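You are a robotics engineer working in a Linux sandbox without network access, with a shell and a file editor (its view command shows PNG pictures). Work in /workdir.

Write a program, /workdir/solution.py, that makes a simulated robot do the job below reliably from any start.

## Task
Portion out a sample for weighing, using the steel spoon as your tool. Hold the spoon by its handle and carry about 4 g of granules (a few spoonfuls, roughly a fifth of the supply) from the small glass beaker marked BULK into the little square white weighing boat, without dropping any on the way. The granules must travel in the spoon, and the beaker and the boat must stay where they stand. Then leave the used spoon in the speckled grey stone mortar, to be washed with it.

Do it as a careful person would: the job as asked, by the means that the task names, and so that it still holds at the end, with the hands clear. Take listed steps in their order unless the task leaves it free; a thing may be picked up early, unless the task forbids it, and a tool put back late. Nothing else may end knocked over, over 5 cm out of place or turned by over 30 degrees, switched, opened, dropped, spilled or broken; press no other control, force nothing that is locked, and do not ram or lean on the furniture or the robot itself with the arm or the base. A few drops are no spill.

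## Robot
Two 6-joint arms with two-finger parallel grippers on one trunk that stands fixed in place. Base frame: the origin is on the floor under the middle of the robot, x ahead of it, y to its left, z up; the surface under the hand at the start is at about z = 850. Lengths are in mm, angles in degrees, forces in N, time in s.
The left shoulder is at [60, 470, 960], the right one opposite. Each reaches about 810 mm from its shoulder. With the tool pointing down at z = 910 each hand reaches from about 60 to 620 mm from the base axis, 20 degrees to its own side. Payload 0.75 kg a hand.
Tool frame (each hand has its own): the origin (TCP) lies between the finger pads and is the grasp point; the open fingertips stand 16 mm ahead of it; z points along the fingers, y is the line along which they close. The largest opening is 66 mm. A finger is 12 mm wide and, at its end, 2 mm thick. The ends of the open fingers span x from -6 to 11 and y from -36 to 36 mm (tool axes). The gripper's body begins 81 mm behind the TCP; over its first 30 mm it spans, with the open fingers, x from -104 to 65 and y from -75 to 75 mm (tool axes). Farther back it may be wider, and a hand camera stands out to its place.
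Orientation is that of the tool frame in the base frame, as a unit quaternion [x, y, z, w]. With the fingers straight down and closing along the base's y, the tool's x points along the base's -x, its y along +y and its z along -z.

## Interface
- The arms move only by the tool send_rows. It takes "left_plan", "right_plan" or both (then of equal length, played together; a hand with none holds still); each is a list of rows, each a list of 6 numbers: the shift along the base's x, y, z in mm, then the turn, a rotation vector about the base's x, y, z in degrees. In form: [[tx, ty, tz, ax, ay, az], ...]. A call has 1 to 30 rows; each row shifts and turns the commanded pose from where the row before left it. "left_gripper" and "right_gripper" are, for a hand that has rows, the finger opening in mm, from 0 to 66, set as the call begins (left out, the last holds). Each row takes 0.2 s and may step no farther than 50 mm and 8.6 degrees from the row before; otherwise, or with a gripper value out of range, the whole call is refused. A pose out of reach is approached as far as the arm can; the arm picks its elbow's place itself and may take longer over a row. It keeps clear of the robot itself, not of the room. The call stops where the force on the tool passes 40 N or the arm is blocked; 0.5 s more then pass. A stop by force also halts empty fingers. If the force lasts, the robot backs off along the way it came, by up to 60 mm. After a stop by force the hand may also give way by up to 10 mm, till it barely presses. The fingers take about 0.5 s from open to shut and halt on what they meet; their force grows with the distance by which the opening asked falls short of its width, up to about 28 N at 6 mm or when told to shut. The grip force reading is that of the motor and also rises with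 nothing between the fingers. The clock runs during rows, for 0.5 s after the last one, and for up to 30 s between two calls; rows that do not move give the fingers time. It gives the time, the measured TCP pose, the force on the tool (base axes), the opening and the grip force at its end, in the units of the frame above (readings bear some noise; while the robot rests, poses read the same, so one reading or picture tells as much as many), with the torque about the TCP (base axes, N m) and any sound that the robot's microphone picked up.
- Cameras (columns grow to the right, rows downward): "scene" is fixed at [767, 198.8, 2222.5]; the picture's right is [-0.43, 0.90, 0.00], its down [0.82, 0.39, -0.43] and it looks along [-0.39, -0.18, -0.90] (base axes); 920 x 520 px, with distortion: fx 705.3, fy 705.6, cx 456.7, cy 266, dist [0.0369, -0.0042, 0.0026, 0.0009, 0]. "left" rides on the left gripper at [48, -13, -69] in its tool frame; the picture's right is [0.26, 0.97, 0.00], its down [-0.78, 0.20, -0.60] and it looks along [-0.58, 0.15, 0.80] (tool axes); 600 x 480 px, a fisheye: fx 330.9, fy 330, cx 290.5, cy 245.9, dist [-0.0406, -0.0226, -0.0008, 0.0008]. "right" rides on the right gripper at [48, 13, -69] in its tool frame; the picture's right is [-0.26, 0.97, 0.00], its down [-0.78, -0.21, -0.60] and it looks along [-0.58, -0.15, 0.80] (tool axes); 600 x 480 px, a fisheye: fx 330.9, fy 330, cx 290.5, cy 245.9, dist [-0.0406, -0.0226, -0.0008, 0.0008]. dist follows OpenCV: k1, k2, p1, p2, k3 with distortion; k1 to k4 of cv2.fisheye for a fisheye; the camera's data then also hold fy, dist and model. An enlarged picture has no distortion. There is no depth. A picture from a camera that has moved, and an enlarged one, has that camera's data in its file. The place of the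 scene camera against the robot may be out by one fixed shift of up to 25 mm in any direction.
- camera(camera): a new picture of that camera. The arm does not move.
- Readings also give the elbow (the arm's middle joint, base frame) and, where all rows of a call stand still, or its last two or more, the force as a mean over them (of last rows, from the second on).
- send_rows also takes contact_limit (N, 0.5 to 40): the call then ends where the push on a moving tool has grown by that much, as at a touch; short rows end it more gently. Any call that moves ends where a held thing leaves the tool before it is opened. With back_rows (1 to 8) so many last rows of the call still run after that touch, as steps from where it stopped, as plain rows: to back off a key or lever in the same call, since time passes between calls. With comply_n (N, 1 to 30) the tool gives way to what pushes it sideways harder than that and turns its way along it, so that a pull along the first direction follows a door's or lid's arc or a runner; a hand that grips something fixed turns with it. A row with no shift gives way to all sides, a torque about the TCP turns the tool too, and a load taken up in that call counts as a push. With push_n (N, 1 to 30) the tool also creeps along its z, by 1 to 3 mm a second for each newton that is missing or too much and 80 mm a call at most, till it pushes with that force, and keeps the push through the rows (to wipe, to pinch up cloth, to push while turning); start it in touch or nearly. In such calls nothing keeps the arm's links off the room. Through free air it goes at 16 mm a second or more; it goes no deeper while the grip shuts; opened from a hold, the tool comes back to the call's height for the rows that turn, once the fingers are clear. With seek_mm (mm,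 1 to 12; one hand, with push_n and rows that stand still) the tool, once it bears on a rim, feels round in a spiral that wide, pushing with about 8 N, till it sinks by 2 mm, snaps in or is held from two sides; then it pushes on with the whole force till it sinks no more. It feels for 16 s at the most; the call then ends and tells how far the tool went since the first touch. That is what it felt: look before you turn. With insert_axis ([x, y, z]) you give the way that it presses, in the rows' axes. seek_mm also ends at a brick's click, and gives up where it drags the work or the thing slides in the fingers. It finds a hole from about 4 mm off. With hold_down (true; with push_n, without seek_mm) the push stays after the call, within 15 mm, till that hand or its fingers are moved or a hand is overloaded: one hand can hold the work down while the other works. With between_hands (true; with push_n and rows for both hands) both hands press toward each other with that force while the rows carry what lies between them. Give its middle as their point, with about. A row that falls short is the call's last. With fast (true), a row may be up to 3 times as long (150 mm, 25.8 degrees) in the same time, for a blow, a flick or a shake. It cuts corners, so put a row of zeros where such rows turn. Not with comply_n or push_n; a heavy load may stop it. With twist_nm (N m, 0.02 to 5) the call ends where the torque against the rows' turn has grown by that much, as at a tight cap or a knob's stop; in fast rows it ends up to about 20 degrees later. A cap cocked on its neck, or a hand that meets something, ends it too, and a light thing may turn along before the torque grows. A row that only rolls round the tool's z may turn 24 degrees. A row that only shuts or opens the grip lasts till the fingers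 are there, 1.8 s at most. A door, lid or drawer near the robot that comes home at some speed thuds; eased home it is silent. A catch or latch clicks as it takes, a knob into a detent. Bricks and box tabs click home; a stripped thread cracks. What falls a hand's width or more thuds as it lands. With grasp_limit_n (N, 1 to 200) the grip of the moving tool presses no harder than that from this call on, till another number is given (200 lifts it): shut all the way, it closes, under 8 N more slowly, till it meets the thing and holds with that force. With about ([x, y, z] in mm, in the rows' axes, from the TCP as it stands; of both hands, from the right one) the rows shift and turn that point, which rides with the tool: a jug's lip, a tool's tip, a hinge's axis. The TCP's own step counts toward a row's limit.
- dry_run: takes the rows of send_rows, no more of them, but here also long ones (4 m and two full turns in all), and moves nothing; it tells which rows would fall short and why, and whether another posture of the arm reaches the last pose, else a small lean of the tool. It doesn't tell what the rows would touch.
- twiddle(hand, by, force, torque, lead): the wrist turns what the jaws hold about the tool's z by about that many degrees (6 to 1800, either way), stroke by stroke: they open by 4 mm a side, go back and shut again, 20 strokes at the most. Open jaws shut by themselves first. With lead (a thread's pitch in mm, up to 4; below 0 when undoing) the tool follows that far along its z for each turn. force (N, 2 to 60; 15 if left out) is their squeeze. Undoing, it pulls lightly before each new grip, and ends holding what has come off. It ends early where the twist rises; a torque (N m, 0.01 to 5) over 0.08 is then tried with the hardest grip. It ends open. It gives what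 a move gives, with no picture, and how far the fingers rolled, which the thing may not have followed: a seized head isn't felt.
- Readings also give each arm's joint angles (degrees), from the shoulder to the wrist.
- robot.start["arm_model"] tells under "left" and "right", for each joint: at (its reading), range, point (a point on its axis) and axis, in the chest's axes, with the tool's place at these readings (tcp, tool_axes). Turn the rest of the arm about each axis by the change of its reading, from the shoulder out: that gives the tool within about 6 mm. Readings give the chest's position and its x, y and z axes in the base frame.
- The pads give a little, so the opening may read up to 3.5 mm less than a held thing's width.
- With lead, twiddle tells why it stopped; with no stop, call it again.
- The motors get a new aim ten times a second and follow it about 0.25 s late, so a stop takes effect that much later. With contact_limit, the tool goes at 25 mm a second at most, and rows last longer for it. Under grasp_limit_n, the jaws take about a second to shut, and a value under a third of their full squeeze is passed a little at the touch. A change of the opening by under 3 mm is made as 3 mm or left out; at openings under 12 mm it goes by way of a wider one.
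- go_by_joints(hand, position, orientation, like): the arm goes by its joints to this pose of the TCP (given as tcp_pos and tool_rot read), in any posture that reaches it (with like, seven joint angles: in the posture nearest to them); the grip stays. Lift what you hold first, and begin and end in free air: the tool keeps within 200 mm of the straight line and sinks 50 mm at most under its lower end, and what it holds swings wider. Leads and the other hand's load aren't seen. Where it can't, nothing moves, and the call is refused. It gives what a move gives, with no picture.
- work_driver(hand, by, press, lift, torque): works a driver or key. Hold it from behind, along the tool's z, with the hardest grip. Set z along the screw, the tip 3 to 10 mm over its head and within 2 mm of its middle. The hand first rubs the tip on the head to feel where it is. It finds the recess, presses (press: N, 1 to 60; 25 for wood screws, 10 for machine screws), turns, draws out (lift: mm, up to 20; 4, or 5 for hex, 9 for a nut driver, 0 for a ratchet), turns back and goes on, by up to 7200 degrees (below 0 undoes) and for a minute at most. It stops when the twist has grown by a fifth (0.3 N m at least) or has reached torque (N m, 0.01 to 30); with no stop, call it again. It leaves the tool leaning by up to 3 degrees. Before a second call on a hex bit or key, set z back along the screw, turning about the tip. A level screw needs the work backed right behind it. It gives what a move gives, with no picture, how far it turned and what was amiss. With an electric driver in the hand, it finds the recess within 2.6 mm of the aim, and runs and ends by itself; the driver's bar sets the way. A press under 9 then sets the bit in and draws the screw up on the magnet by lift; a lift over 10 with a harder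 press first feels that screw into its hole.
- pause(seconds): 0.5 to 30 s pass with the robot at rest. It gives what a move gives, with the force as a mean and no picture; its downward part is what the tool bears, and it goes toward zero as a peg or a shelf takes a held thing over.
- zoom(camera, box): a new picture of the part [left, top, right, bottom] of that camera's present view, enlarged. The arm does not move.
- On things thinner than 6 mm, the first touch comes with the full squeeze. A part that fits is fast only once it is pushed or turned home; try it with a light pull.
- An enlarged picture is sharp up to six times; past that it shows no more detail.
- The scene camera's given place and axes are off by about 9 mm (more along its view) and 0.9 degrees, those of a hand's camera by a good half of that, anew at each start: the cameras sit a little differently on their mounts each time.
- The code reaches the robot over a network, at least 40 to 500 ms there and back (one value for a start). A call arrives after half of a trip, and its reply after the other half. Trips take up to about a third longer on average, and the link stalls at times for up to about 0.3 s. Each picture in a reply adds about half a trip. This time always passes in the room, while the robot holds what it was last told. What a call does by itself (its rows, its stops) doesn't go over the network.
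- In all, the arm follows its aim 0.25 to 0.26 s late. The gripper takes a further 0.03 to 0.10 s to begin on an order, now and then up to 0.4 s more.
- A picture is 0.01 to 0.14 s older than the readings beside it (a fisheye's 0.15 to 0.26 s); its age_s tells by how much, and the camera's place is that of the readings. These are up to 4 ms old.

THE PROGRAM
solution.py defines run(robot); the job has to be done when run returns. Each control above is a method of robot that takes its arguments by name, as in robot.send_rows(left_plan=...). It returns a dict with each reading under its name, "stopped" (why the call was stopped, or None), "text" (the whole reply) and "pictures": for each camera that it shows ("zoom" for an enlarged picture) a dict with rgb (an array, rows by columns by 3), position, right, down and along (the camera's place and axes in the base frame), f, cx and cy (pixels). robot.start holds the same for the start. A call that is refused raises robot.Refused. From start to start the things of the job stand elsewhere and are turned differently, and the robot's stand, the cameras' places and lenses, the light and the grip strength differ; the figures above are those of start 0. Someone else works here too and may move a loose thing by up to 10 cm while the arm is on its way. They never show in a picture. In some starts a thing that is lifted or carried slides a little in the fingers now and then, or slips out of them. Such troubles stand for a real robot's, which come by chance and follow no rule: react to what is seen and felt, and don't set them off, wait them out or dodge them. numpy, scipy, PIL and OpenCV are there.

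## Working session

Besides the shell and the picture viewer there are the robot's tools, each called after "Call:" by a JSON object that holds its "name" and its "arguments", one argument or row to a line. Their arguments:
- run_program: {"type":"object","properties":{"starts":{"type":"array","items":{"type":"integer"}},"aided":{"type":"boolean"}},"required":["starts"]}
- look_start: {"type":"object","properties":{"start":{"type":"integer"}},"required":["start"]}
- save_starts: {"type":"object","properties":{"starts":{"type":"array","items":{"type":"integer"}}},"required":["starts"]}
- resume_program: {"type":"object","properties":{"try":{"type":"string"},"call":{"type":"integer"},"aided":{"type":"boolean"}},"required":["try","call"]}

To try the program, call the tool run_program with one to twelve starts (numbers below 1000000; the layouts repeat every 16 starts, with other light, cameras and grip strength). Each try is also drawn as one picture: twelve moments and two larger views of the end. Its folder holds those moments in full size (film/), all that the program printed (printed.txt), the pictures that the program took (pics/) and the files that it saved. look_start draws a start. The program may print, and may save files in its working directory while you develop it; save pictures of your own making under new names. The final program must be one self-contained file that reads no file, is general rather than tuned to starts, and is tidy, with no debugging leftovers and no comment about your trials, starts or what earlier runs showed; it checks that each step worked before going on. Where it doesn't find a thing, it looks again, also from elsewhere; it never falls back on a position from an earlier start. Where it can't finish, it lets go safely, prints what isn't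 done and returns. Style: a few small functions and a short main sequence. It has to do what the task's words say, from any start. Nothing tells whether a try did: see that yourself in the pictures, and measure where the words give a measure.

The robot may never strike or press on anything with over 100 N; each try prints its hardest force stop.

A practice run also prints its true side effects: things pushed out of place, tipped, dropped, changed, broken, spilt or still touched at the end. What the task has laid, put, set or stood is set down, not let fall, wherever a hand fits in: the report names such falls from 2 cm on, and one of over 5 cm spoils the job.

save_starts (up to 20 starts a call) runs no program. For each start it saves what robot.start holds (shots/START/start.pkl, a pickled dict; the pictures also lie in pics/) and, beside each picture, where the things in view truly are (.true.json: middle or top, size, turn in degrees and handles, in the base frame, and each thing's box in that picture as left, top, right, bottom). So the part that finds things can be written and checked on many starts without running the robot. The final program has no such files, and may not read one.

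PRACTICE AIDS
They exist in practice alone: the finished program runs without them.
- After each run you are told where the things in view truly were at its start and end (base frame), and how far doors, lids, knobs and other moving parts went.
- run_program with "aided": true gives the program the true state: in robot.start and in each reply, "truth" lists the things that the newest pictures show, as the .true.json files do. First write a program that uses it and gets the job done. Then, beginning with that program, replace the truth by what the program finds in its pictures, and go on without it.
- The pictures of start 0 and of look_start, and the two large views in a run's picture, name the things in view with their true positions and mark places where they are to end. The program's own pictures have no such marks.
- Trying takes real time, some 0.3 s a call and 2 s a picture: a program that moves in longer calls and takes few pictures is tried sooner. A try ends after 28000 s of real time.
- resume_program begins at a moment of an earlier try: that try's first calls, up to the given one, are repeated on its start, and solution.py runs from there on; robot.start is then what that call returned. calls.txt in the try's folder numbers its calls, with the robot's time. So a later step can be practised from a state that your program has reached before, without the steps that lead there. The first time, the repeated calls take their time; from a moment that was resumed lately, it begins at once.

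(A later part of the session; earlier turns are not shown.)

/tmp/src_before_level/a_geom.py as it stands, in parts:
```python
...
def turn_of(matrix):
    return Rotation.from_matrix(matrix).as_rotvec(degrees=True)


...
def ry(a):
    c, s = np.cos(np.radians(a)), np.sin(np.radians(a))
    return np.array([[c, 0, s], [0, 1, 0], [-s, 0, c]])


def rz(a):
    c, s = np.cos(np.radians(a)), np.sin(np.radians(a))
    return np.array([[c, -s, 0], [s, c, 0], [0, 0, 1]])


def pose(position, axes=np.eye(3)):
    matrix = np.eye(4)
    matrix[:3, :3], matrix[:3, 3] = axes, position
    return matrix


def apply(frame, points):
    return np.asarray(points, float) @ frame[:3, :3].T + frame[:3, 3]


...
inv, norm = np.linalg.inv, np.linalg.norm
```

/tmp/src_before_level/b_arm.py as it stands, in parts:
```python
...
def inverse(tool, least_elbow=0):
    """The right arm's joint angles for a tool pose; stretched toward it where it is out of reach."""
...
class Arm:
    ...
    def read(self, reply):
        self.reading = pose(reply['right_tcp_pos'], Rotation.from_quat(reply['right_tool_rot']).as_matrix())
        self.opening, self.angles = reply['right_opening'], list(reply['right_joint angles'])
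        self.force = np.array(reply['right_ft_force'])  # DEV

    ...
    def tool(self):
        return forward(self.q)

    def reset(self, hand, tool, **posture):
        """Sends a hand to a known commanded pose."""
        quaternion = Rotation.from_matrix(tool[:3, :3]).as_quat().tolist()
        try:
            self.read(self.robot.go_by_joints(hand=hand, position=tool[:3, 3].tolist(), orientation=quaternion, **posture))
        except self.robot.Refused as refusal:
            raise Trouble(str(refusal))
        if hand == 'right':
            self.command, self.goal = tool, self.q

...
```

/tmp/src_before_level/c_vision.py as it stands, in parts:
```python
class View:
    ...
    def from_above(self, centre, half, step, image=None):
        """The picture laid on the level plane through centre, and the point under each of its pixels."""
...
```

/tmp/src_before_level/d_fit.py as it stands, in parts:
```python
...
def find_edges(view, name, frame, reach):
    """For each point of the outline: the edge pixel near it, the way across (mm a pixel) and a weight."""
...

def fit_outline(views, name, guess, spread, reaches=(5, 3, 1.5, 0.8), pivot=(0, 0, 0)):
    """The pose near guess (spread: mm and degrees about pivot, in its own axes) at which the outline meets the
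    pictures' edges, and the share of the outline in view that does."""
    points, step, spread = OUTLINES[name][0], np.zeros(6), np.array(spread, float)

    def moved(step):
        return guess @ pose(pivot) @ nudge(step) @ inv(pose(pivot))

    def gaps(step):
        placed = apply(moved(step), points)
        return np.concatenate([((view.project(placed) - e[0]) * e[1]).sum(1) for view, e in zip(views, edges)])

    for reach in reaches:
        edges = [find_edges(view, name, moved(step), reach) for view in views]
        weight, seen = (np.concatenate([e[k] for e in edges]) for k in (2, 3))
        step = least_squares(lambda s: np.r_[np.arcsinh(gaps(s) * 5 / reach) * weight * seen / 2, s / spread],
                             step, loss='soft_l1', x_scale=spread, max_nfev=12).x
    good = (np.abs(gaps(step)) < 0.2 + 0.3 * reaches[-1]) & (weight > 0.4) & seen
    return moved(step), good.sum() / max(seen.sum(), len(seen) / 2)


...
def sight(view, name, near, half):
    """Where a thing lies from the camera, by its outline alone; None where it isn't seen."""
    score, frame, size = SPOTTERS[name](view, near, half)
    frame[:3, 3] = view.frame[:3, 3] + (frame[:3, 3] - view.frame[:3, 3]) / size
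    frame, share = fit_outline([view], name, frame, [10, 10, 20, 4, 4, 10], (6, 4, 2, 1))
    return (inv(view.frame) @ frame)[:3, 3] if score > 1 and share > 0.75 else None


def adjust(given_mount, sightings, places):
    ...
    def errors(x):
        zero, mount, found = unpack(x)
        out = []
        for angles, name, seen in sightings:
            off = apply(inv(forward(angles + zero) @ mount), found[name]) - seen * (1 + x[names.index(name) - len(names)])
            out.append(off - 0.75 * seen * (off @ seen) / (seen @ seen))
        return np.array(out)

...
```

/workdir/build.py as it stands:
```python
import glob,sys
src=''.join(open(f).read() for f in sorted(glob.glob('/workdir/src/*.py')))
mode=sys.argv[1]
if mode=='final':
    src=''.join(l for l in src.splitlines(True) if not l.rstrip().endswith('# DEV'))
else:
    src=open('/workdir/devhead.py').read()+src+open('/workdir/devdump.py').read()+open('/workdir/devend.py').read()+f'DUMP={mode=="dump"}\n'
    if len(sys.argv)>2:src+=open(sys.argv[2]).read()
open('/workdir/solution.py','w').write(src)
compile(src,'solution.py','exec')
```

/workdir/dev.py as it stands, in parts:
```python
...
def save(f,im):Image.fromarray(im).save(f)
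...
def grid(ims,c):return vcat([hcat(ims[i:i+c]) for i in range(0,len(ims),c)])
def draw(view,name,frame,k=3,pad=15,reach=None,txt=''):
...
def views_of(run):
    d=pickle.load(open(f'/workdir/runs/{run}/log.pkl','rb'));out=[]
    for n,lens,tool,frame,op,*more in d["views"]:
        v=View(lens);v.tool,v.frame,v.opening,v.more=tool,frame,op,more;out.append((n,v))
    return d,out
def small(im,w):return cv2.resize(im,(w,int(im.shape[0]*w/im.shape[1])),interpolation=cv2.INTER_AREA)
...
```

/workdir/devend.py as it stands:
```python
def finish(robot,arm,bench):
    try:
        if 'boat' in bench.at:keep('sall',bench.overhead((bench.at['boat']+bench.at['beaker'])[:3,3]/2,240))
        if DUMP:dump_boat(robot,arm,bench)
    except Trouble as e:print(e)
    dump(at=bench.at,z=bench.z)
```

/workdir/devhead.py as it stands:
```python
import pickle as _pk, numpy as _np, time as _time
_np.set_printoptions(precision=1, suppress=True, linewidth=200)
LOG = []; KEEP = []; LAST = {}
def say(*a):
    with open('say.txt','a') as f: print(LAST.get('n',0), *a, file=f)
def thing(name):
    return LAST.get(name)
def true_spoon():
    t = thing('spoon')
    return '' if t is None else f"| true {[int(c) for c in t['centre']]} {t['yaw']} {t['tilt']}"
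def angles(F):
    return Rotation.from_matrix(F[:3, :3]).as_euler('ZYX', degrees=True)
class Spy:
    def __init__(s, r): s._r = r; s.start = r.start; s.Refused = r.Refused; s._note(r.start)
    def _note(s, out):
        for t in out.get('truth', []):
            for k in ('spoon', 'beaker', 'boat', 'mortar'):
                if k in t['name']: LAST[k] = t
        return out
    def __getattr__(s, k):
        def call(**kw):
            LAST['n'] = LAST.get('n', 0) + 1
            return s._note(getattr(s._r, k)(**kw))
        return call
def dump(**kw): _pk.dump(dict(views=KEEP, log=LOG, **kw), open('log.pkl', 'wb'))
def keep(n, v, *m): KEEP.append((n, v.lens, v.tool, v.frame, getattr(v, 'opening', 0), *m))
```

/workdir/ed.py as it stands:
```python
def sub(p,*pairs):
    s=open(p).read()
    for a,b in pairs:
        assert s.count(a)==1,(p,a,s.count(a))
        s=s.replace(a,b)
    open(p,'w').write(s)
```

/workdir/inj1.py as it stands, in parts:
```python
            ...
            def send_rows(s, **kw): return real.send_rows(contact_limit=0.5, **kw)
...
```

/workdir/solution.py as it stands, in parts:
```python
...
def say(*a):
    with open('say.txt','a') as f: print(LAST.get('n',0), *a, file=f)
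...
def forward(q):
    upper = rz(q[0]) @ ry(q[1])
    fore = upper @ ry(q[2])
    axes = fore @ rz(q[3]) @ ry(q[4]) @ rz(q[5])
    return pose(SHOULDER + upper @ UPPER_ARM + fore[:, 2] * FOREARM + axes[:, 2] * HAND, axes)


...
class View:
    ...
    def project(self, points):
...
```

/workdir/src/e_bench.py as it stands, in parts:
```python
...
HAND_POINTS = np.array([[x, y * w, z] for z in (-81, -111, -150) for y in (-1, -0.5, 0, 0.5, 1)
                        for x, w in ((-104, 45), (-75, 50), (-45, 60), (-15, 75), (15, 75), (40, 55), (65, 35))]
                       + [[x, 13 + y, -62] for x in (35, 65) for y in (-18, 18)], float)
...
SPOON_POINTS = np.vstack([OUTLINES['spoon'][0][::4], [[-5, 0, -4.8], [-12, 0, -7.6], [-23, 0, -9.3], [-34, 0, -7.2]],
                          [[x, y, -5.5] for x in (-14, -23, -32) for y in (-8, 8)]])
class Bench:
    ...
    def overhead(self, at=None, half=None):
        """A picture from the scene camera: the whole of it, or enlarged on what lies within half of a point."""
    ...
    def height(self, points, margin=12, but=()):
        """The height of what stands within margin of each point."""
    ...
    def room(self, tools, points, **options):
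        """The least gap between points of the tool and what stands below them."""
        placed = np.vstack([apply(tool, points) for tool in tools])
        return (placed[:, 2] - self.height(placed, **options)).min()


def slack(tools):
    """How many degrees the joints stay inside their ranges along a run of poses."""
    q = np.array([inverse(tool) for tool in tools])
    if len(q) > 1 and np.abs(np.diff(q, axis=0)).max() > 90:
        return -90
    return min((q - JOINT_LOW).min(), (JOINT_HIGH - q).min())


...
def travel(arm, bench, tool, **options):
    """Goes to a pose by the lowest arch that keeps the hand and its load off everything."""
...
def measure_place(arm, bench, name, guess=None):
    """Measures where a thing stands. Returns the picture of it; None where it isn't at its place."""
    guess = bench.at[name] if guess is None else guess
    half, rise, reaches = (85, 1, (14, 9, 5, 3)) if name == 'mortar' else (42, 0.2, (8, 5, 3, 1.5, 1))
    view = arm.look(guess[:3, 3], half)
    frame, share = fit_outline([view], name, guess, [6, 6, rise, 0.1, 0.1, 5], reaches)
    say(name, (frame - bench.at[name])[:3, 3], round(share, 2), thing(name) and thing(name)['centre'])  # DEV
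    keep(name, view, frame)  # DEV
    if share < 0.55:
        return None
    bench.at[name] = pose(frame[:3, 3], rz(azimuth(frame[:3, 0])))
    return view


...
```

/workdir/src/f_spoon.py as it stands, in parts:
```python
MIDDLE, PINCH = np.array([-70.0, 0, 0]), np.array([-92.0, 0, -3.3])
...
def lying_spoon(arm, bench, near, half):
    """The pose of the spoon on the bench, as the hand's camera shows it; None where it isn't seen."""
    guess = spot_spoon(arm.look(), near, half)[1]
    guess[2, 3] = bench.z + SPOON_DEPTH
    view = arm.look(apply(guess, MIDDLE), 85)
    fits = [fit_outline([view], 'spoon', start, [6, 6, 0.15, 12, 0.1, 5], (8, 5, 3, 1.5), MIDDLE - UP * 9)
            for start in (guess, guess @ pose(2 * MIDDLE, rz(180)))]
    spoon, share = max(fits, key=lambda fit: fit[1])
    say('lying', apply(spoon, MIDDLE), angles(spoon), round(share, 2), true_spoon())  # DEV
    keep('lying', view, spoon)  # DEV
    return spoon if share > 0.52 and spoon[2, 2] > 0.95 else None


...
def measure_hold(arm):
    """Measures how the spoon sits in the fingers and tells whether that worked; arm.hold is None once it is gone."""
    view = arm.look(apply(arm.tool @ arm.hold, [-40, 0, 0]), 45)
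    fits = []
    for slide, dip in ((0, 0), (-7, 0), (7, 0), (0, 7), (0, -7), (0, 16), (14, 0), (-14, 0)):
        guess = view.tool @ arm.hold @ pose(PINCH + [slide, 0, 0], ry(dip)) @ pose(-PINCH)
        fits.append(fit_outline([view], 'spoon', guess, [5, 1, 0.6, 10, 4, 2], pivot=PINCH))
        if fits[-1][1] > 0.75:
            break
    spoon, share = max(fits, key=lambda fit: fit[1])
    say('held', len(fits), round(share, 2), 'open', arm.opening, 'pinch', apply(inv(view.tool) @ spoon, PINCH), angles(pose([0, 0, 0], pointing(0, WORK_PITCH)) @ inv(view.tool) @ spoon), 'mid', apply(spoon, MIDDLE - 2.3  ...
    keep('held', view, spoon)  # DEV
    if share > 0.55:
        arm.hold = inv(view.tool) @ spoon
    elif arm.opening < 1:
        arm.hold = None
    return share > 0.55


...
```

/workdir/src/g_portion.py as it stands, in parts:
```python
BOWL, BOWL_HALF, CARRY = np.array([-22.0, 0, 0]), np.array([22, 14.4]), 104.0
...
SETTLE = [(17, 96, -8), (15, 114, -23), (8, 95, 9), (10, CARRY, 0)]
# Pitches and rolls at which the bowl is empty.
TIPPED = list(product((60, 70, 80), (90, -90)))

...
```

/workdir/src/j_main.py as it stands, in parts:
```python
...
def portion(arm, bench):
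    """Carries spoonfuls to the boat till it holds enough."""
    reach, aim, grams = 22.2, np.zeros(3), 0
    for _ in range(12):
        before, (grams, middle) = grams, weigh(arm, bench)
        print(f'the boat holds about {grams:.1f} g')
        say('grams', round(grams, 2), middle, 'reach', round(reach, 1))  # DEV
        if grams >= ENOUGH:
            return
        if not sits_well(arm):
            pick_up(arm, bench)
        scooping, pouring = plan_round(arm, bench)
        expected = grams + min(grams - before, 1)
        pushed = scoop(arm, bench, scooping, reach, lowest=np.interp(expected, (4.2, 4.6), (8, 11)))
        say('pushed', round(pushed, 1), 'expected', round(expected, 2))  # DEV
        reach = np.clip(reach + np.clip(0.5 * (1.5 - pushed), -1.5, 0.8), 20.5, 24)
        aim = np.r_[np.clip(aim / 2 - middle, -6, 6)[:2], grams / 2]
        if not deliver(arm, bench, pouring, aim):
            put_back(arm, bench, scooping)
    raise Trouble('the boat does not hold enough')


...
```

```bash
cd /workdir && cat > t12.py <<'E'
exec(open('dev.py').read())
runs=[r[5:] for p in sys.argv[1:] for r in sorted(glob.glob(f'runs/{p}_*'))]
ims=[]
for r in runs:
    d,V=views_of(r);H=[v for n,v in V if n=='held'];prev=None
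    for v in H:
        hold=inv(v.tool)@v.more[0]
        if prev is not None:
            off=inv(prev)@hold;dv=np.r_[apply(off,PINCH)-PINCH,turn_of(off[:3,:3])]
            if (np.abs(dv)>[1.5,1,1.5,4,2,1.5]).any():
                fits=[]
                for slide, dip in ((0, 0), (-7, 0), (7, 0), (0, 7), (0, -7), (0, 16), (14, 0), (-14, 0)):
                    guess = v.tool @ prev @ pose(PINCH + [slide, 0, 0], ry(dip)) @ pose(-PINCH)
                    fits.append(fit_outline([v], 'spoon', guess, [5, 1, 0.6, 10, 4, 2], pivot=PINCH))
                o=inv(prev)@inv(v.tool)@fits[0][0]
                print(r,dv.round(1),np.array([f[1] for f in fits]),'first',np.r_[apply(o,PINCH)-PINCH,turn_of(o[:3,:3])].round(1))
                ims+=[small(draw(v,'spoon',f,1.5,txt=r),330) for f in (fits[0][0],v.more[0])]
        prev=hold
if ims:save('v/a.png',grid(ims[:24],4))
E
time python t12.py 046 049 050 029 028
```

```text
049_start129 [-1.7 -0.4 -0.1 -4.6 -0.1  0.4] [0.34 0.25 0.23 0.28 0.22 0.31 0.28 0.27] first [-1.7 -0.4 -0.1 -4.6 -0.1  0.4]
049_start130 [  0.2   0.    0.6  -0.2 -10.3   0.2] [0.56 0.32 0.59 0.29 0.73 0.34 0.46 0.39] first [  2.2   0.2   0.3 -11.8  -4.3  -1.7]
050_start128 [-3.9 -0.   0.6 10.5  5.3  2.1] [0.5  0.54 0.59 0.6  0.52 0.47 0.39 0.5 ] first [-6.9 -0.  -0.  -0.4 -4.5 -0.6]
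050_start128 [ 3.5 -0.2  0.4 -9.8 -4.  -1.8] [0.7  0.53 0.84 0.57 0.84 0.45 0.61 0.43] first [ 4.6 -0.2  0.5 -5.3 -1.1 -1.3]
050_start136 [-1.7  0.4  0.4 -8.8 -0.3 -1.8] [0.97 0.97 0.96 0.79 0.97 0.63 0.63 0.56] first [-1.7  0.4  0.6 -8.8 -0.2 -1.8]
029_start108 [-0.4  0.1  0.1  4.2 -0.7  0.2] [0.63 0.56 0.52 0.47 0.52 0.41 0.49 0.5 ] first [-0.4  0.1  0.1  4.2 -0.7  0.2]
028_start102 [ 1.8 -0.  -0.1 -3.6  0.9  0.2] [0.58 0.55 0.61 0.43 0.48 0.4  0.44 0.45] first [ 0.1  0.1 -0.2  0.1 -0.1 -0.3]
028_start102 [-1.7  0.   0.6  4.2 -0.5 -0.4] [0.81 0.83 0.86 0.67 0.74 0.42 0.64 0.5 ] first [-1.6  0.   0.5  4.2 -0.5 -0.4]
real	0m17.494s
user	0m16.061s
sys	0m1.524s
```

View /workdir/v/a.png

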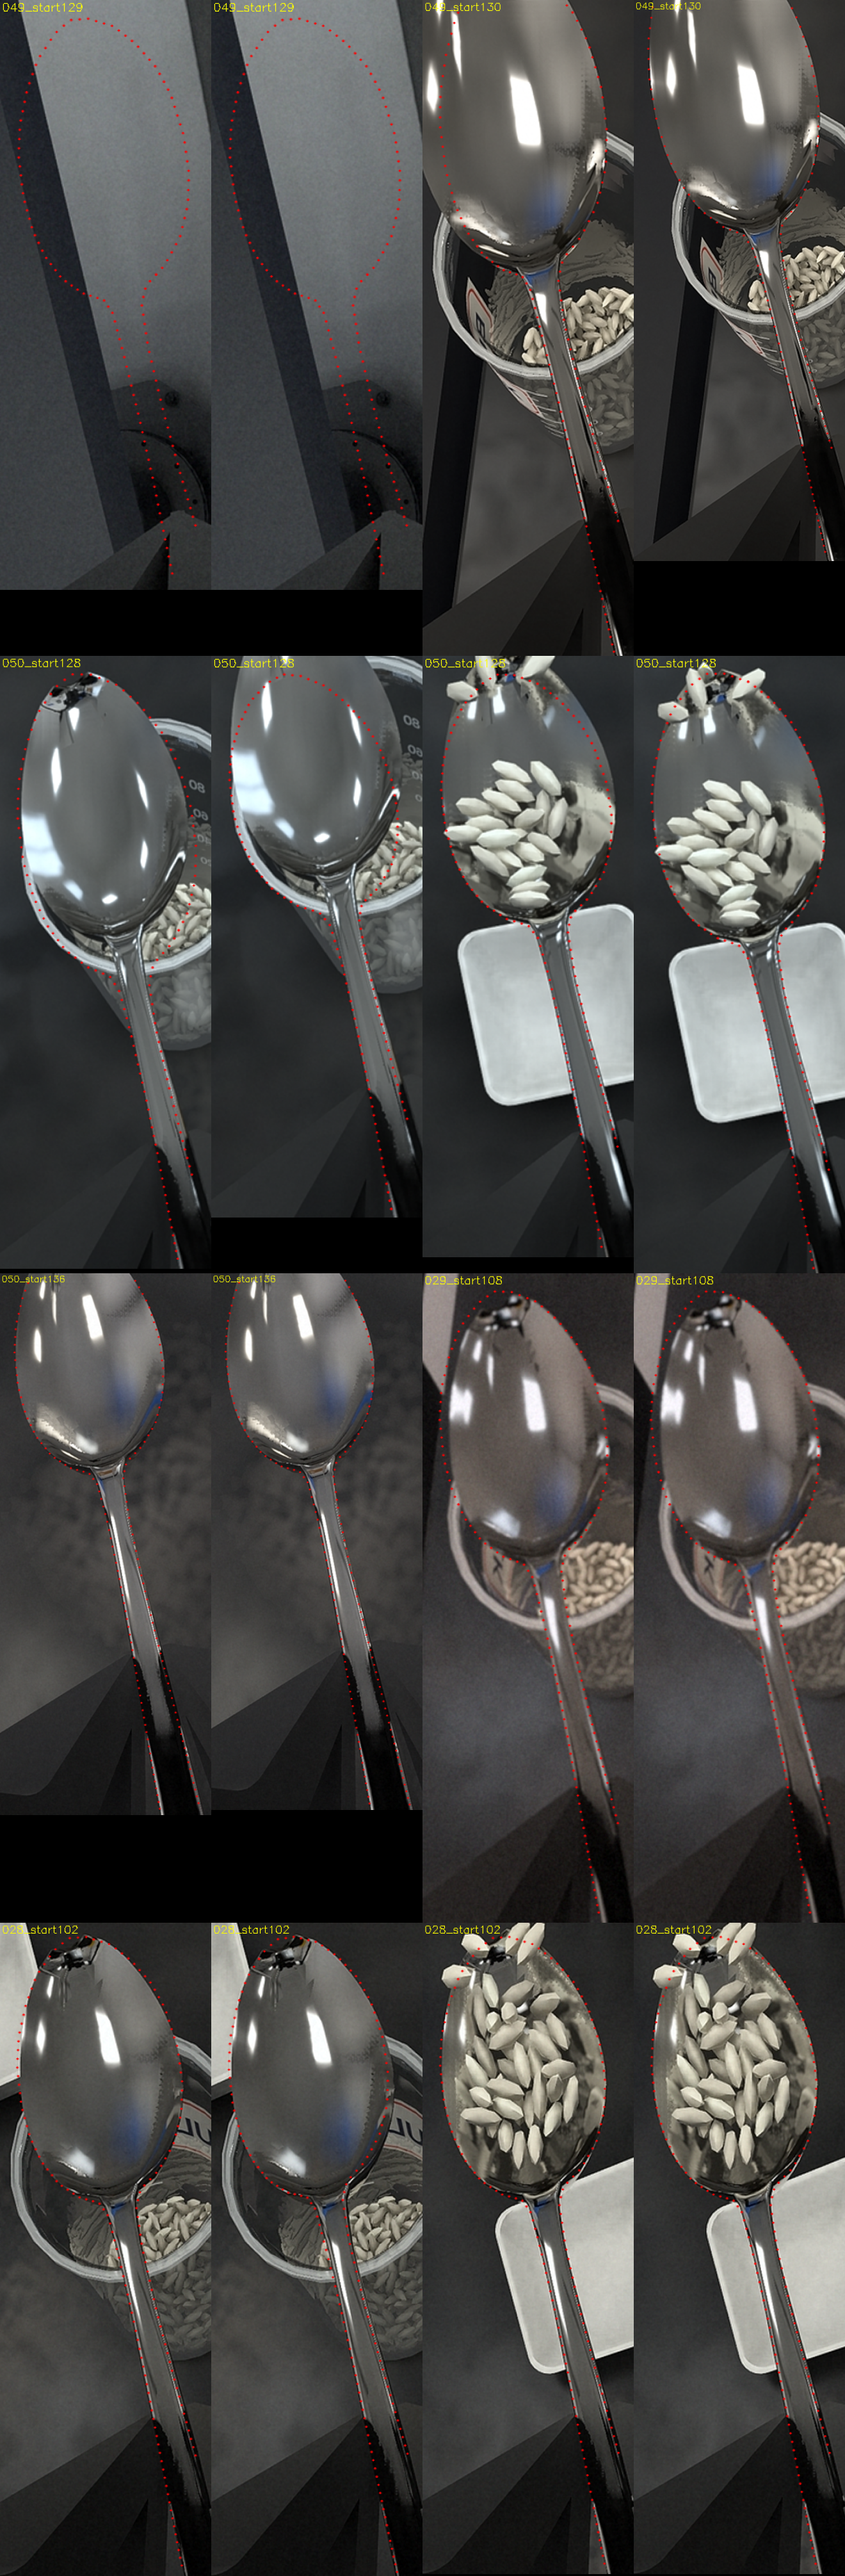

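```bash
cd /workdir && cat > t13.py <<'E'
exec(open('dev.py').read())
runs=[r[5:] for p in sys.argv[1:] for r in sorted(glob.glob(f'runs/{p}_*'))]
S=[];M=[]
for r in runs:
    d,V=views_of(r);H=[v for n,v in V if n=='held'];prev=None
    for v in H:
        hold=inv(v.tool)@v.more[0]
        if prev is not None:
            f=fit_outline([v],'spoon',v.tool@prev,[5, 1, 0.6, 10, 4, 2],(1.5,0.8),PINCH)
            w=fit_outline([v],'spoon',v.tool@prev,[5, 1, 0.6, 10, 4, 2],pivot=PINCH)
            dv=lambda h:(lambda o:np.r_[apply(o,PINCH)-PINCH,turn_of(o[:3,:3])])(inv(prev)@h)
            a,b=dv(inv(v.tool)@f[0]),dv(hold)
            S.append([f[1],w[1],*a,*b])
            if f[1]<.6 or (np.abs(a-b)>[1.5,1,1.5,4,2,1.5]).any():print(r,round(f[1],2),round(w[1],2),a.round(1),b.round(1))
            if len(S)%5==0:
                M.append([fit_outline([v],'spoon',v.tool@prev@pose(PINCH+[s,0,0],ry(p))@pose(-PINCH),[5, 1, 0.6, 10, 4, 2],(1.5,0.8),PINCH)[1] for s,p in ((3,0),(-3,0),(6,0),(-6,0),(0,3),(0,-3),(0,6),(0,-6),(-4,4),(4,-4))]+[f[1]])
            if w[1]>.75 or f[1]>.75:prev=hold
        else:prev=hold
S=np.array(S);print(len(S),np.percentile(S[:,:2],[0,5,25,50,75],axis=0).T);print(S[:,2:8].std(0),S[:,8:].std(0))
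print(np.percentile(np.array(M),[5,50,95,100],axis=0))
E
time python t13.py 046 049 050 028
```

```text
046_start127 0.59 0.62 [-0.1 -0.1 -0.2 -3.2  0.2 -0.2] [-0.3 -0.1 -0.1 -2.7  0.4 -0.2]
046_start129 0.6 0.61 [-0.1 -0.   0.  -0.5  0.2 -0.2] [-0.1 -0.   0.1 -0.3  0.3 -0.1]
049_start129 0.27 0.29 [-0.1  0.1  0.   3.   0.1 -0. ] [-1.5 -0.3 -0.2 -5.1 -0.1  0.3]
049_start130 0.34 0.56 [-0.6  0.3  0.1 -1.6 -0.9 -0.7] [  0.2   0.    0.6  -0.2 -10.3   0.2]
049_start130 0.47 0.51 [-2.   0.   0.2 -5.4 -0.8 -0. ] [ -0.4  -0.    0.9  -0.2 -10.2   0.3]
049_start130 0.62 0.71 [ 1.9 -0.   0.3 -7.3  1.1  0.5] [-0.2 -0.2  1.4 -1.2 -9.5  0.3]
049_start130 0.47 0.47 [-1.3 -0.1  0.3 -4.3 -1.   0.8] [-0.5 -0.2  1.4 -1.6 -9.7  0.2]
049_start130 0.54 0.54 [-0.7 -0.   0.2 -4.8  0.3  0.1] [-0.7 -0.2  1.7 -0.8 -9.1  0.3]
049_start130 0.6 0.8 [ 1.8 -0.1  0.2 -2.6 -0.4  0.7] [-1.  -0.3  2.   0.  -8.6  0.5]
050_start128 0.61 0.5 [-0.2 -0.1  0.1 -0.1  0.   0. ] [-3.9 -0.   0.6 10.5  5.3  2.1]
028_start102 0.59 0.58 [ 0.1  0.1 -0.2  0.4 -0.1 -0.2] [ 1.8 -0.  -0.1 -3.6  0.9  0.2]
028_start103 0.58 0.63 [ 0.2  0.1 -0.2 -0.9 -0.2 -0.1] [ 0.2  0.1 -0.2 -1.3 -0.  -0.2]
336 [[0.27 0.62 0.68 0.79 0.9 ]
 [0.29 0.62 0.68 0.79 0.9 ]]
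[0.28 0.07 0.17 1.1  0.27 0.19] [0.34 0.07 0.27 1.21 1.34 0.22]
[[0.48 0.54 0.34 0.37 0.5  0.44 0.41 0.43 0.37 0.36 0.63]
 [0.69 0.75 0.47 0.49 0.7  0.68 0.54 0.61 0.47 0.49 0.8 ]
 [0.95 0.92 0.64 0.63 0.9  0.95 0.72 0.77 0.58 0.64 0.96]
 [0.97 0.95 0.72 0.69 0.94 0.97 0.74 0.88 0.66 0.79 0.97]]
real	0m39.096s
user	0m38.413s
sys	0m0.776s
```

```bash
cd /workdir && python - <<'E'
from ed import sub
sub('src/f_spoon.py',("""    fits = []
    for slide, dip in ((0, 0), (-7, 0), (7, 0), (0, 7), (0, -7), (0, 16), (14, 0), (-14, 0)):
        guess = view.tool @ arm.hold @ pose(PINCH + [slide, 0, 0], ry(dip)) @ pose(-PINCH)
        fits.append(fit_outline([view], 'spoon', guess, [5, 1, 0.6, 10, 4, 2], pivot=PINCH))
        if fits[-1][1] > 0.75:
            break
    spoon, share = max(fits, key=lambda fit: fit[1])
    say('held', len(fits), round""","""    spread = [5, 1, 0.6, 10, 4, 2]
    spoon, share = fit_outline(view, 'spoon', view.tool @ arm.hold, spread, (1.5, 0.8), PINCH)
    for slide, dip in ((0, 0), (-7, 0), (7, 0), (0, 7), (0, -7), (0, 16), (14, 0), (-14, 0)):
        guess = view.tool @ arm.hold @ pose(PINCH + [slide, 0, 0], ry(dip)) @ pose(-PINCH)
        fit = fit_outline(view, 'spoon', guess, spread, (5, 3, 1.5, 0.8), PINCH)
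        if fit[1] > share + 0.05:
            spoon, share = fit
        if share > 0.75:
            break
    say('held', slide, round"""),
("fit_outline([view], 'spoon', start","fit_outline(view, 'spoon', start"))
sub('src/d_fit.py',
("""def fit_outline(views, name, guess, spread, reaches=(5, 3, 1.5, 0.8), pivot=(0, 0, 0)):""","""def fit_outline(view, name, guess, spread, reaches, pivot=(0, 0, 0)):"""),
("""    pictures' edges, and""","""    picture's edges, and"""),
("""        placed = apply(moved(step), points)
        return np.concatenate([((view.project(placed) - e[0]) * e[1]).sum(1) for view, e in zip(views, edges)])
""","""        return ((view.project(apply(moved(step), points)) - edges) * across).sum(1)
"""),
("""        edges = [find_edges(view, name, moved(step), reach) for view in views]
        weight, seen = (np.concatenate([e[k] for e in edges]) for k in (2, 3))
""","""        edges, across, weight, seen = find_edges(view, name, moved(step), reach)
"""),
("fit_outline([view], name, frame","fit_outline(view, name, frame"),
("""            off = apply(inv(forward(angles + zero) @ mount), found[name]) - seen * (1 + x[names.index(name) - len(names)])
""","""            size = 1 + x[names.index(name) - len(names)]
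            off = apply(inv(forward(angles + zero) @ mount), found[name]) - seen * size
"""))
sub('src/e_bench.py',("fit_outline([view], name, guess","fit_outline(view, name, guess"))
sub('src/j_main.py',("22.2, np.zeros(3), 0","21.8, np.zeros(3), 0"),("0.5 * (1.5 - pushed)","0.5 * (1.2 - pushed)"))
E
grep -n "fit_outline(" src/*.py; python build.py final; awk 'length>120{print FNR": "length": "$0}' solution.py; python -m pyflakes solution.py; python -m pycodestyle --max-line-length=120 solution.py | head; wc solution.py; grep -n "say\|keep(\|LOG\|KEEP\|thing(\|DEV\|truth" solution.py
```

```text
src/d_fit.py:67:def fit_outline(view, name, guess, spread, reaches, pivot=(0, 0, 0)):
src/d_fit.py:93:    frame, share = fit_outline(view, name, frame, [10, 10, 20, 4, 4, 10], (6, 4, 2, 1))
src/e_bench.py:155:    frame, share = fit_outline(view, name, guess, [6, 6, rise, 0.1, 0.1, 5], reaches)
src/f_spoon.py:27:    fits = [fit_outline(view, 'spoon', start, [6, 6, 0.15, 12, 0.1, 5], (8, 5, 3, 1.5), MIDDLE - UP * 9)
src/f_spoon.py:48:    spoon, share = fit_outline(view, 'spoon', view.tool @ arm.hold, spread, (1.5, 0.8), PINCH)
src/f_spoon.py:51:        fit = fit_outline(view, 'spoon', guess, spread, (5, 3, 1.5, 0.8), PINCH)
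156: 123:             self.read(self.robot.go_by_joints(hand=hand, position=tool[:3, 3].tolist(), orientation=quaternion, **posture))
868: 127:     for above, dip, part in ((CARRY - 29, 0, 0), (18, 4, 0), (0, 14, 0), (0, 14, 0.2), (0, 14, 0.4), (0, 14, 0.7), (0, 14, 1)):
1061: 121:     return min(tools, key=lambda tool: norm((tool @ arm.mount)[:2, 3] - centre[:2]) + norm(inverse(tool) - arm.goal) / 3)
1093: 128:     (before, points), (after, _) = (view.from_above(centre, 55, 1) for view in (bench.empty_mortar, bench.overhead(centre, 80)))
 1169  6970 53857 solution.py
python3.13: No module named pyflakes
python3.13: No module named pycodestyle
```

```bash
cd /workdir && python - <<'E'
from ed import sub
sub('src/b_arm.py',("""        quaternion = Rotation.from_matrix(tool[:3, :3]).as_quat().tolist()
""","""        position, orientation = tool[:3, 3].tolist(), Rotation.from_matrix(tool[:3, :3]).as_quat().tolist()
"""),("position=tool[:3, 3].tolist(), orientation=quaternion, **posture","position=position, orientation=orientation, **posture"))
sub('src/g_portion.py',("""    for above, dip, part in ((CARRY - 29, 0, 0), (18, 4, 0), (0, 14, 0), (0, 14, 0.2), (0, 14, 0.4), (0, 14, 0.7), (0, 14, 1)):
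""","""    for above, dip, part in POUR:
"""),("""# Pitches and rolls at which the bowl is empty.
""","""# The way down into the boat: the height above the lowest place, the pitch, and how far the tipping has got.
POUR = [(CARRY - 29, 0, 0), (18, 4, 0), (0, 14, 0), (0, 14, 0.2), (0, 14, 0.4), (0, 14, 0.7), (0, 14, 1)]
# Pitches and rolls at which the bowl is empty.
"""))
sub('src/i_mortar.py',("""    return min(tools, key=lambda tool: norm((tool @ arm.mount)[:2, 3] - centre[:2]) + norm(inverse(tool) - arm.goal) / 3)
""","""    return min(tools, key=lambda t: norm((t @ arm.mount)[:2, 3] - centre[:2]) + norm(inverse(t) - arm.goal) / 3)
"""),("""    (before, points), (after, _) = (view.from_above(centre, 55, 1) for view in (bench.empty_mortar, bench.overhead(centre, 80)))
""","""    before, points = bench.empty_mortar.from_above(centre, 55, 1)
    after, _ = bench.overhead(centre, 80).from_above(centre, 55, 1)
"""))
E
cat inj1.py inj2.py inj3.py; echo ------; cat inj4.py; cat runs/049_start129/printed.txt
```

```text
_send = Arm.send
CNT = {'n': 0, 'done': 0}
def _send2(self, path, rest, grip):
    CNT['n'] += 1
    if self.hold is not None and len(path) > 14 and CNT['n'] > 45 + 40 * CNT['done'] and CNT['done'] < 2 and sys._getframe(2).f_code.co_name == 'travel':
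        CNT['done'] += 1
        real = self.robot
        class R:
            Refused = real.Refused
            def send_rows(s, **kw): return real.send_rows(contact_limit=0.5, **kw)
            def go_by_joints(s, **kw): return real.go_by_joints(**kw)
        self.robot = R()
        try: return _send(self, path, rest, grip)
        finally: self.robot = real
    return _send(self, path, rest, grip)
import sys
Arm.send = _send2

def _layout():
    B=[(429,-215),(406,-67),(244,-156),(294,-87),(398,-120),(455,-244),(430,-141),(393,-137),(447,-77),(440,-68),(320,-94),(358,-254),(331,-251),(385,-235),(251,-85),(365,-127)]
    return int(np.argmin(norm(np.array(B)-LAST['beaker']['centre'][:2],axis=1)))
_survey=survey
ST={'n':0}
def survey(arm,bench):
    global GRASPS
    _survey(arm,bench);L=ST['L']=_layout()
    if L==0:
        bench.at['beaker'][:2,3]+=[-50,50]; bench.at['mortar'][:2,3]+=[30,-70]
    if L==2:
        bench.at['boat'][:2,3]+=[40,-60]
_take=take
def take(arm,bench,spoon,grasp):
    ST['n']+=1
    if ST['n']==1 and ST['L']==0:grasp=(90,0,-26)
    if ST['n']==1 and ST['L']==2:grasp=(70,0,16)
    return _take(arm,bench,spoon,grasp)
_deliver,_scoop,_weigh,_mp=deliver,scoop,weigh,measure_place
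CNT={'d':0,'w':0}
def _mode():
    t=LAST.get('beaker');return {406:'drop',244:'slide',294:'back',398:'dropload'}.get(min((406,244,294,398),key=lambda x:abs(x-t['centre'][0])))
def weigh(arm,bench):
    CNT['w']+=1
    if 'mode' not in CNT:CNT['mode']=_mode();say('MODE',CNT['mode'])
    if CNT['w']==3 and CNT['mode']=='drop':
        g=_weigh(arm,bench);say('INJECT drop');bench.robot.send_rows(right_plan=[[0]*6]*3,right_gripper=14);arm.read(bench.robot.send_rows(right_plan=[[0]*6]*4,right_gripper=0));say(true_spoon());return g
    return _weigh(arm,bench)
def deliver(arm,bench,plan,aim):
    CNT['d']+=1
    if CNT['d']==2 and CNT['mode']=='back':
        say('INJECT back');arm.line(tools_for(arm, carry_way(forward(arm.goal) @ arm.hold, pour_way(bench,*plan,aim)[0])), mm=10, degrees=3, rest=2);return False
    return _deliver(arm,bench,plan,aim)
def scoop(arm,bench,plan,reach,lowest):
    if CNT['d']==1 and CNT['mode']=='slide' and 's' not in CNT:
        CNT['s']=1;say('INJECT slide');S=arm.tool@arm.hold
        spot=pose([400,-300,bench.z+30],rz(100)@ry(25));travel(arm,bench,spot@inv(arm.hold));arm.line([raised(spot,-42)@inv(arm.hold)],mm=4,touching=True);arm.line([raised(spot,40)@inv(arm.hold)],touching=True)
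    return _scoop(arm,bench,plan,reach,lowest)
------
def scoop(arm, bench, plan, reach, lowest):
    def way(steps):
        return tools_for(arm, scoop_way(bench, *plan, steps, reach, lowest))
    locate(arm, bench, 'beaker', way(ENTER)[0])
    before = bench.at['beaker']
    check_hold(arm)
    arm.line(way(ENTER), mm=8, degrees=5)
    arm.settle(way(ENTER)[-1])
    measure_place(arm, bench, 'beaker');at=bench.at['beaker'];out=[]
    for steps in (DIG[:2], DIG[2:4], DIG[4:5], DIG[5:], LIFT[:3], LIFT[3:]):
        arm.line(way(steps), mm=4, degrees=3)
        tip=(arm.tool@arm.hold)[:3,3];T=way(steps)[-1]
        v=measure_place(arm,bench,'beaker');KEEP.pop();keep('stage',v or arm.look(),arm.tool@arm.hold)
        out.append(((rz(-plan[0])@(bench.at['beaker']-at)[:3,3])[0],(rz(-plan[0])@(tip-bench.at['beaker'][:3,3]))[0],tip[2]-bench.z));bench.at['beaker']=at
    say('stages','reach',round(reach,1),'push',np.array(out)[:,0],'tip',np.array(out)[:,1],'z',np.array(out)[:,2])
    for steps, rest in ((SETTLE[:2], 3), (SETTLE[2:3], 18), (SETTLE[3:], 8)):
        arm.line(way(steps), mm=6, degrees=3, rest=rest)
    measure_place(arm, bench, 'beaker')
    return (rz(-plan[0]) @ (bench.at['beaker'] - before)[:3, 3])[0]
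the boat holds about 0.0 g
the boat holds about 1.5 g
the boat holds about 2.3 g
portion: the spoon lies where the hand has no room
the boat holds about 2.3 g
portion: the spoon was not found on the bench
the boat holds about 2.2 g
portion: the spoon was not found on the bench
the boat holds about 2.3 g
portion: the spoon was not found on the bench
the boat holds about 2.2 g
portion: the spoon was not found on the bench
stow: the spoon was not found on the bench
stow: the spoon was not found on the bench
stow: the spoon was not found on the bench
stow: the spoon was not found on the bench
Not done: the boat does not hold about 4 g of granules.
Not done: the spoon is not in the mortar.
```

```bash
cd /workdir && cat > inj5.py <<'E'
_weigh=weigh
CNT={'w':0}
def weigh(arm,bench):
    CNT['w']+=1
    if CNT['w']==3:
        rng=np.random.default_rng(int(abs(arm.zero).sum()*1000))
        for _ in range(2000):
            S=pose([rng.uniform(300,450),rng.uniform(-420,-100),bench.z+rng.uniform(60,105)],rz(rng.uniform(0,360))@ry(rng.uniform(0,15)))@pose(-MIDDLE)
            T=S@inv(arm.hold);flat=pose([0,0,bench.z+12-S[2,3]])@S
            if slack([T])>10 and bench.height(apply(S,SPOON_POINTS),margin=25).max()==bench.z and bench.room([T],HAND_POINTS)>20:break
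        travel(arm,bench,T,rest=2);say('INJECT drop',apply(S,MIDDLE),angles(S))
        bench.robot.send_rows(right_plan=[[0]*6]*3,right_gripper=20);arm.read(bench.robot.send_rows(right_plan=[[0]*6]*4,right_gripper=0));bench.overhead();say(true_spoon())
    return _weigh(arm,bench)
E
python build.py dev inj5.py; cat runs/050_start130/say.txt | grep -v "boat\|beaker" | head -30
```

```text
22 calibration 16 [ 0.   0.1  0.  -1.9  0.  -0.1] [-0.8 -1.1 -2.2] [ 247.5 -157.6  920.5] [392.8  -4.9 864. ] 0.5
29 grams 0.0 [0. 0. 0.] reach 22.2
34 lying [ 409.8 -254.4  857.3] [-123.8    0.    -1.9] 0.94 | true [407, -250, 857] -123.0 0
37 lying [ 397.  -240.5  857.2] [157.4  -0.    4. ] 0.11 | true [370, -167, 857] -118.0 13
42 lying [ 374.1 -171.   857. ] [-118.2   -0.3  -15.4] 0.94 | true [370, -167, 857] -118.0 13
45 lying [ 372.8 -171.6  857. ] [-117.9   -0.2  -13.7] 0.93 | true [370, -167, 857] -118.0 13
52 touch 0 [ 3.  -0.1  3. ] None [12.1  8.9 12.4]
53 shut (70, 0, 0) 1.6 [ 3.2 -0.8  2.8] | true [376, -170, 861] -106.0 78
61 lying [ 387.5 -176.5  857. ] [-96.5  -0.6 -14.7] 0.92 | true [383, -172, 857] -96.0 13
64 lying [ 386.  -177.4  857. ] [-96.3  -0.  -13.8] 0.94 | true [383, -172, 857] -96.0 13
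72 touch 0 [0.  0.2 2.8] None [12.8 11.2 11. ]
73 shut (70, 0, 0) 5.9 [-0.6 -0.3  2.4] | true [382, -172, 857] -96.0 13
85 touch -2 [-0.2 -0.  -0.1] None [ 3.2  4.1 11.5]
91 lying [ 464.5 -270.3  857.3] [-99.9  -0.   -0.8] 0.94 | true [462, -264, 857] -99.0 0
98 touch 0 [ 0.8 -0.9  1.3] None [-15.6 -12.5   0.7]
99 shut (54, 0, 0) 5.9 [ 1.2 -0.   1.4] | true [464, -264, 857] -100.0 3
102 held 1 0.94 open 5.9 pinch [-0.1  1.6 13.8] [-0.5 -1.   1.9] mid [ 465.2 -269.5  915.5] [-100.3   -0.9    1.1] | true [463, -263, 917] -99.0 3
102 plan (110, 0) (110, 0, 80, -90) [16.1 15.9 16.8] 57 76
106 held 8 0.63 open 5.9 pinch [-0.4  1.5 13.8] [-0.4 -1.1  2.6] mid [ 266.6 -210.   948.3] [109.5   0.3   0.5] | true [264, -209, 950] 111.0 2
121 stages reach 22.2 push [1.2 1.4 2.5 2.5 3.  2.3] tip [-0.5 14.6 18.  20.8 19.4 16.9] z [ 7.2  9.3 12.2 19.9 43.  78.1]
125 pushed 2.8 expected 0.0
127 held 1 0.89 open 6.2 pinch [-0.1  1.6 13.6] [ 0.1 -0.3  2.7] mid [409.  -57.2 947.1] [110.2   1.2  -0.1] | true [405, -56, 949] 111.0 2
133 over 108.0
140 grams 1.44 [-6.4  0.7  0. ] reach 21.6
141 held 1 0.93 open 5.9 pinch [-0.5  1.6 13.5] [ 0.3 -0.4  3.2] mid [327.7 -13.8 958.7] [75.2 11.6  2.9] | true [322, -13, 961] 76.0 13
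141 plan (110, 0) (100, 0, 80, -90) [16.2 16.3 16.7] 57 75
144 held 8 0.66 open 5.9 pinch [-0.8  1.6 13.8] [ 0.2 -0.6  2.5] mid [ 264.6 -202.9  950.7] [109.7  -0.2  -0.6] | true [262, -203, 952] 111.0 1
161 stages reach 21.6 push [ 0.4 -0.4 -0.2  1.3  2.1  1.9] tip [ 1.2 15.4 19.  20.6 20.4 15.9] z [ 8.   9.  11.6 19.5 46.2 77.6]
165 pushed 2.1 expected 2.44
167 held 1 0.82 open 5.9 pinch [-0.9  1.6 13.8] [ 0.3 -0.4  3.7] mid [408.5 -59.6 947.7] [100.    0.2   1.1] | true [404, -58, 950] 101.0 2
```

Call:
{"name": "run_program", "arguments": {
  "starts": [1,4,7,10],
  "aided": true
}}

```text
start 1: the program ran to its end; ended at 450 s after 220 calls; force stops 0; side effects: none; picture: runs/051_start1/film.png
truly, at the start (base frame, mm): sampling spoon middle [345.0, -227.0, 857.0], turned -76.0 degrees; beaker middle [406.0, -67.0, 886.0], turned -26.0 degrees; weighing boat middle [291.0, 24.0, 858.0], turned -179.0 degrees; mortar middle [310.0, 231.0, 895.0], turned -164.0 degrees
truly, at the end (base frame, mm): sampling spoon middle [328.0, 217.0, 921.0], turned 109.0 degrees; beaker middle [400.0, -61.0, 886.0], turned -26.0 degrees; weighing boat middle [291.0, 24.0, 858.0], turned -179.0 degrees; mortar middle [310.0, 231.0, 895.0], turned -164.0 degrees; bench towel middle [371.0, 798.0, 851.0], its own corners [[250.0, 949.0, 852.0], [258.0, 651.0, 852.0], [482.0, 652.0, 851.0], [473.0, 949.0, 851.0]], 100% lying open; blister pouch middle [578.0, 620.0, 854.0], turned -96.0 degrees; granulate jar cap middle [548.0, -400.0, 927.0], turned -96.0 degrees; release card middle [518.0, -620.0, 851.0], turned -86.0 degrees; granulate jar middle [548.0, -400.0, 891.0], turned -96.0 degrees; blister pouch middle [578.0, 730.0, 854.0],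 turned -91.0 degrees
truly, parts that move: prep bench fourth drawer slides from 0 (shut) to 380 (open) mm: 0 at the start, 0 to 0 on the way, 0 at the end
the boat holds about 0.0 g
the boat holds about 1.9 g
the boat holds about 3.1 g
the boat holds about 3.4 g
the boat holds about 3.9 g

start 4: the program ran to its end; ended at 556 s after 280 calls; force stops 0; side effects: none; picture: runs/051_start4/film.png
truly, at the start (base frame, mm): sampling spoon middle [353.0, -270.0, 857.0], turned -111.0 degrees; beaker middle [398.0, -120.0, 886.0], turned 49.0 degrees; weighing boat middle [431.0, 67.0, 858.0], turned 102.0 degrees; mortar middle [353.0, 249.0, 895.0], turned 60.0 degrees; granulate jar cap middle [548.0, -350.0, 927.0], turned -96.0 degrees; granulate jar middle [548.0, -350.0, 891.0], turned -96.0 degrees
truly, at the end (base frame, mm): sampling spoon middle [339.0, 211.0, 929.0], turned 58.0 degrees; beaker middle [391.0, -114.0, 886.0], turned 48.0 degrees; weighing boat middle [431.0, 66.0, 858.0], turned 102.0 degrees; mortar middle [353.0, 249.0, 895.0], turned 60.0 degrees; marker pen middle [418.0, -770.0, 859.0], turned -60.0 degrees; release card middle [518.0, -570.0, 851.0], turned -86.0 degrees; blister pouch middle [579.0, 670.0, 854.0], turned -96.0 degrees; bench towel middle [371.0, 848.0, 851.0], its own corners [[250.0, 999.0, 852.0], [259.0, 701.0, 852.0], [482.0, 702.0, 851.0], [474.0, 998.0, 851.0]], 100% lying open; granulate jar cap middle [548.0, -350.0, 927.0], turned -96.0 degrees; granulate jar middle [548.0, -350.0, 891.0], turned -96.0 degrees
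truly, parts that move: prep bench fourth drawer slides from 0 (shut) to 380 (open) mm: 0 at the start, 0 to 0 on the way, 0 at the end
the boat holds about 0.0 g
the boat holds about 1.4 g
the boat holds about 2.5 g
the boat holds about 2.6 g
the boat holds about 3.4 g
the boat holds about 3.8 g

start 7: the program crashed; ended at 513 s after 250 calls; force stops 0; side effects: none; picture: runs/051_start7/film.png
truly, at the start (base frame, mm): sampling spoon middle [278.0, -333.0, 857.0], turned -6.0 degrees; beaker middle [393.0, -137.0, 886.0], turned -102.0 degrees; weighing boat middle [242.0, -46.0, 858.0], turned -128.0 degrees; mortar middle [261.0, 124.0, 895.0], turned 8.0 degrees; granulate jar cap middle [498.0, -400.0, 927.0], turned -96.0 degrees; granulate jar middle [498.0, -400.0, 891.0], turned -96.0 degrees; blister pouch middle [529.0, 620.0, 854.0], turned -96.0 degrees; blister pouch middle [529.0, 730.0, 854.0], turned -91.0 degrees; release card middle [468.0, -620.0, 851.0], turned -86.0 degrees; bench towel middle [321.0, 798.0, 851.0], its own corners [[200.0, 949.0, 852.0], [209.0, 651.0, 852.0], [432.0, 652.0, 851.0], [424.0, 948.0, 851.0]], 100% lying open; foam stopper middle [718.0, 620.0, 869.0]; test sieve middle [678.0, -353.0, 867.0], turned -90.0 degrees; pestle middle [698.0, 277.0, 869.0], turned -80.0 degrees; rubber stamp middle [618.0, -570.0, 889.0], turned -90.0 degrees
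truly, at the end (base frame, mm): sampling spoon middle [328.0, -272.0, 857.0], turned 0.0 degrees; beaker middle [393.0, -137.0, 886.0], turned -102.0 degrees; weighing boat middle [242.0, -46.0, 858.0], turned -128.0 degrees; mortar middle [261.0, 124.0, 895.0], turned 8.0 degrees; granulate jar cap middle [498.0, -400.0, 927.0], turned -96.0 degrees; granulate jar middle [498.0, -400.0, 891.0], turned -96.0 degrees; prep bench fourth drawer middle [394.0, -160.0, 692.0], slid to 0.0 (shut 0.0, open 380.0); blister pouch middle [529.0, 620.0, 854.0], turned -96.0 degrees; bench towel middle [321.0, 798.0, 851.0], its own corners [[200.0, 949.0, 852.0], [209.0, 651.0, 852.0], [432.0, 652.0, 851.0], [424.0, 948.0, 851.0]], 100% lying open; test sieve middle [678.0, -223.0, 867.0], turned -90.0 degrees; blister pouch middle [529.0, 730.0, 854.0], turned -91.0 degrees; test sieve middle [678.0, -353.0, 867.0], turned -90.0 degrees; release card middle [468.0, -620.0, 851.0], turned -86.0 degrees; test sieve middle [678.0, -93.0, 867.0], turned -90.0 degrees; rubber stamp middle [618.0, -570.0, 889.0], turned -90.0 degrees; prep bench fifth drawer middle [394.0, -600.0, 692.0], slid to 0.0 (shut 0.0, open 380.0)
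truly, parts that move: prep bench fourth drawer slides from 0 (shut) to 380 (open) mm: 0 at the start, 0 to 0 on the way, 0 at the end; prep bench third top drawer slides from 0 (shut) to 380 (open) mm: 0 at the start, 0 to 0 on the way, 0 at the end; prep bench fifth drawer slides from 0 (shut) to 380 (open) mm: 0 at the start, 0 to 0 on the way, 0 at the end
the boat holds about 0.0 g
portion: the spoon could not be picked up
the boat holds about 0.0 g
portion: the spoon could not be picked up
Traceback (most recent call last):
ValueError: not enough values to unpack (expected 2, got 0)

During handling of the above exception, another exception occurred:

Traceback (most recent call last):
  File "solution.py", line 1221, in run
    portioned = found and attempt(portion, arm, bench, 5)
                          ~~~~~~~^^^^^^^^^^^^^^^^^^^^^^^^
  File "solution.py", line 1200, in attempt
    step(arm, bench)
    ~~~~^^^^^^^^^^^^
  File "solution.py", line 1162, in portion
    before, (grams, middle) = grams, weigh(arm, bench)
                                     ~~~~~^^^^^^^^^^^^
  File "solution.py", line 1273, in weigh
    T=S@inv(arm.hold);flat=pose([0,0,bench.z+12-S[2,3]])@S
        ~~~^^^^^^^^^^
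numpy.linalg.LinAlgError: 0-dimensional array given. Array must be at least two-dimensional

start 10: the program ran to its end; ended at 503 s after 210 calls; force stops 0; side effects: none; picture: runs/051_start10/film.png
truly, at the start (base frame, mm): sampling spoon middle [373.0, -271.0, 857.0], turned 117.0 degrees; beaker middle [320.0, -94.0, 886.0], turned 47.0 degrees; weighing boat middle [420.0, -50.0, 858.0], turned -59.0 degrees; mortar middle [440.0, 225.0, 895.0], turned -55.0 degrees; granulate jar cap middle [548.0, -450.0, 927.0], turned -96.0 degrees; granulate jar middle [548.0, -450.0, 891.0], turned -96.0 degrees
truly, at the end (base frame, mm): sampling spoon middle [449.0, 188.0, 927.0], turned 101.0 degrees; beaker middle [319.0, -90.0, 886.0], turned 47.0 degrees; weighing boat middle [420.0, -50.0, 858.0], turned -59.0 degrees; mortar middle [440.0, 225.0, 895.0], turned -55.0 degrees; bench towel middle [371.0, 748.0, 851.0], its own corners [[250.0, 899.0, 852.0], [258.0, 601.0, 852.0], [482.0, 602.0, 851.0], [473.0, 899.0, 851.0]], 100% lying open; granulate jar cap middle [548.0, -450.0, 927.0], turned -96.0 degrees; granulate jar middle [548.0, -450.0, 891.0], turned -96.0 degrees; blister pouch middle [578.0, 680.0, 854.0], turned -91.0 degrees; release card middle [518.0, -670.0, 851.0], turned -86.0 degrees; blister pouch middle [578.0, 790.0, 854.0], turned -86.0 degrees
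truly, parts that move: prep bench fourth drawer slides from 0 (shut) to 380 (open) mm: 0 at the start, 0 to 0 on the way, 0 at the end
the boat holds about 0.0 g
the boat holds about 2.4 g
the boat holds about 3.5 g
the boat holds about 4.0 g
```

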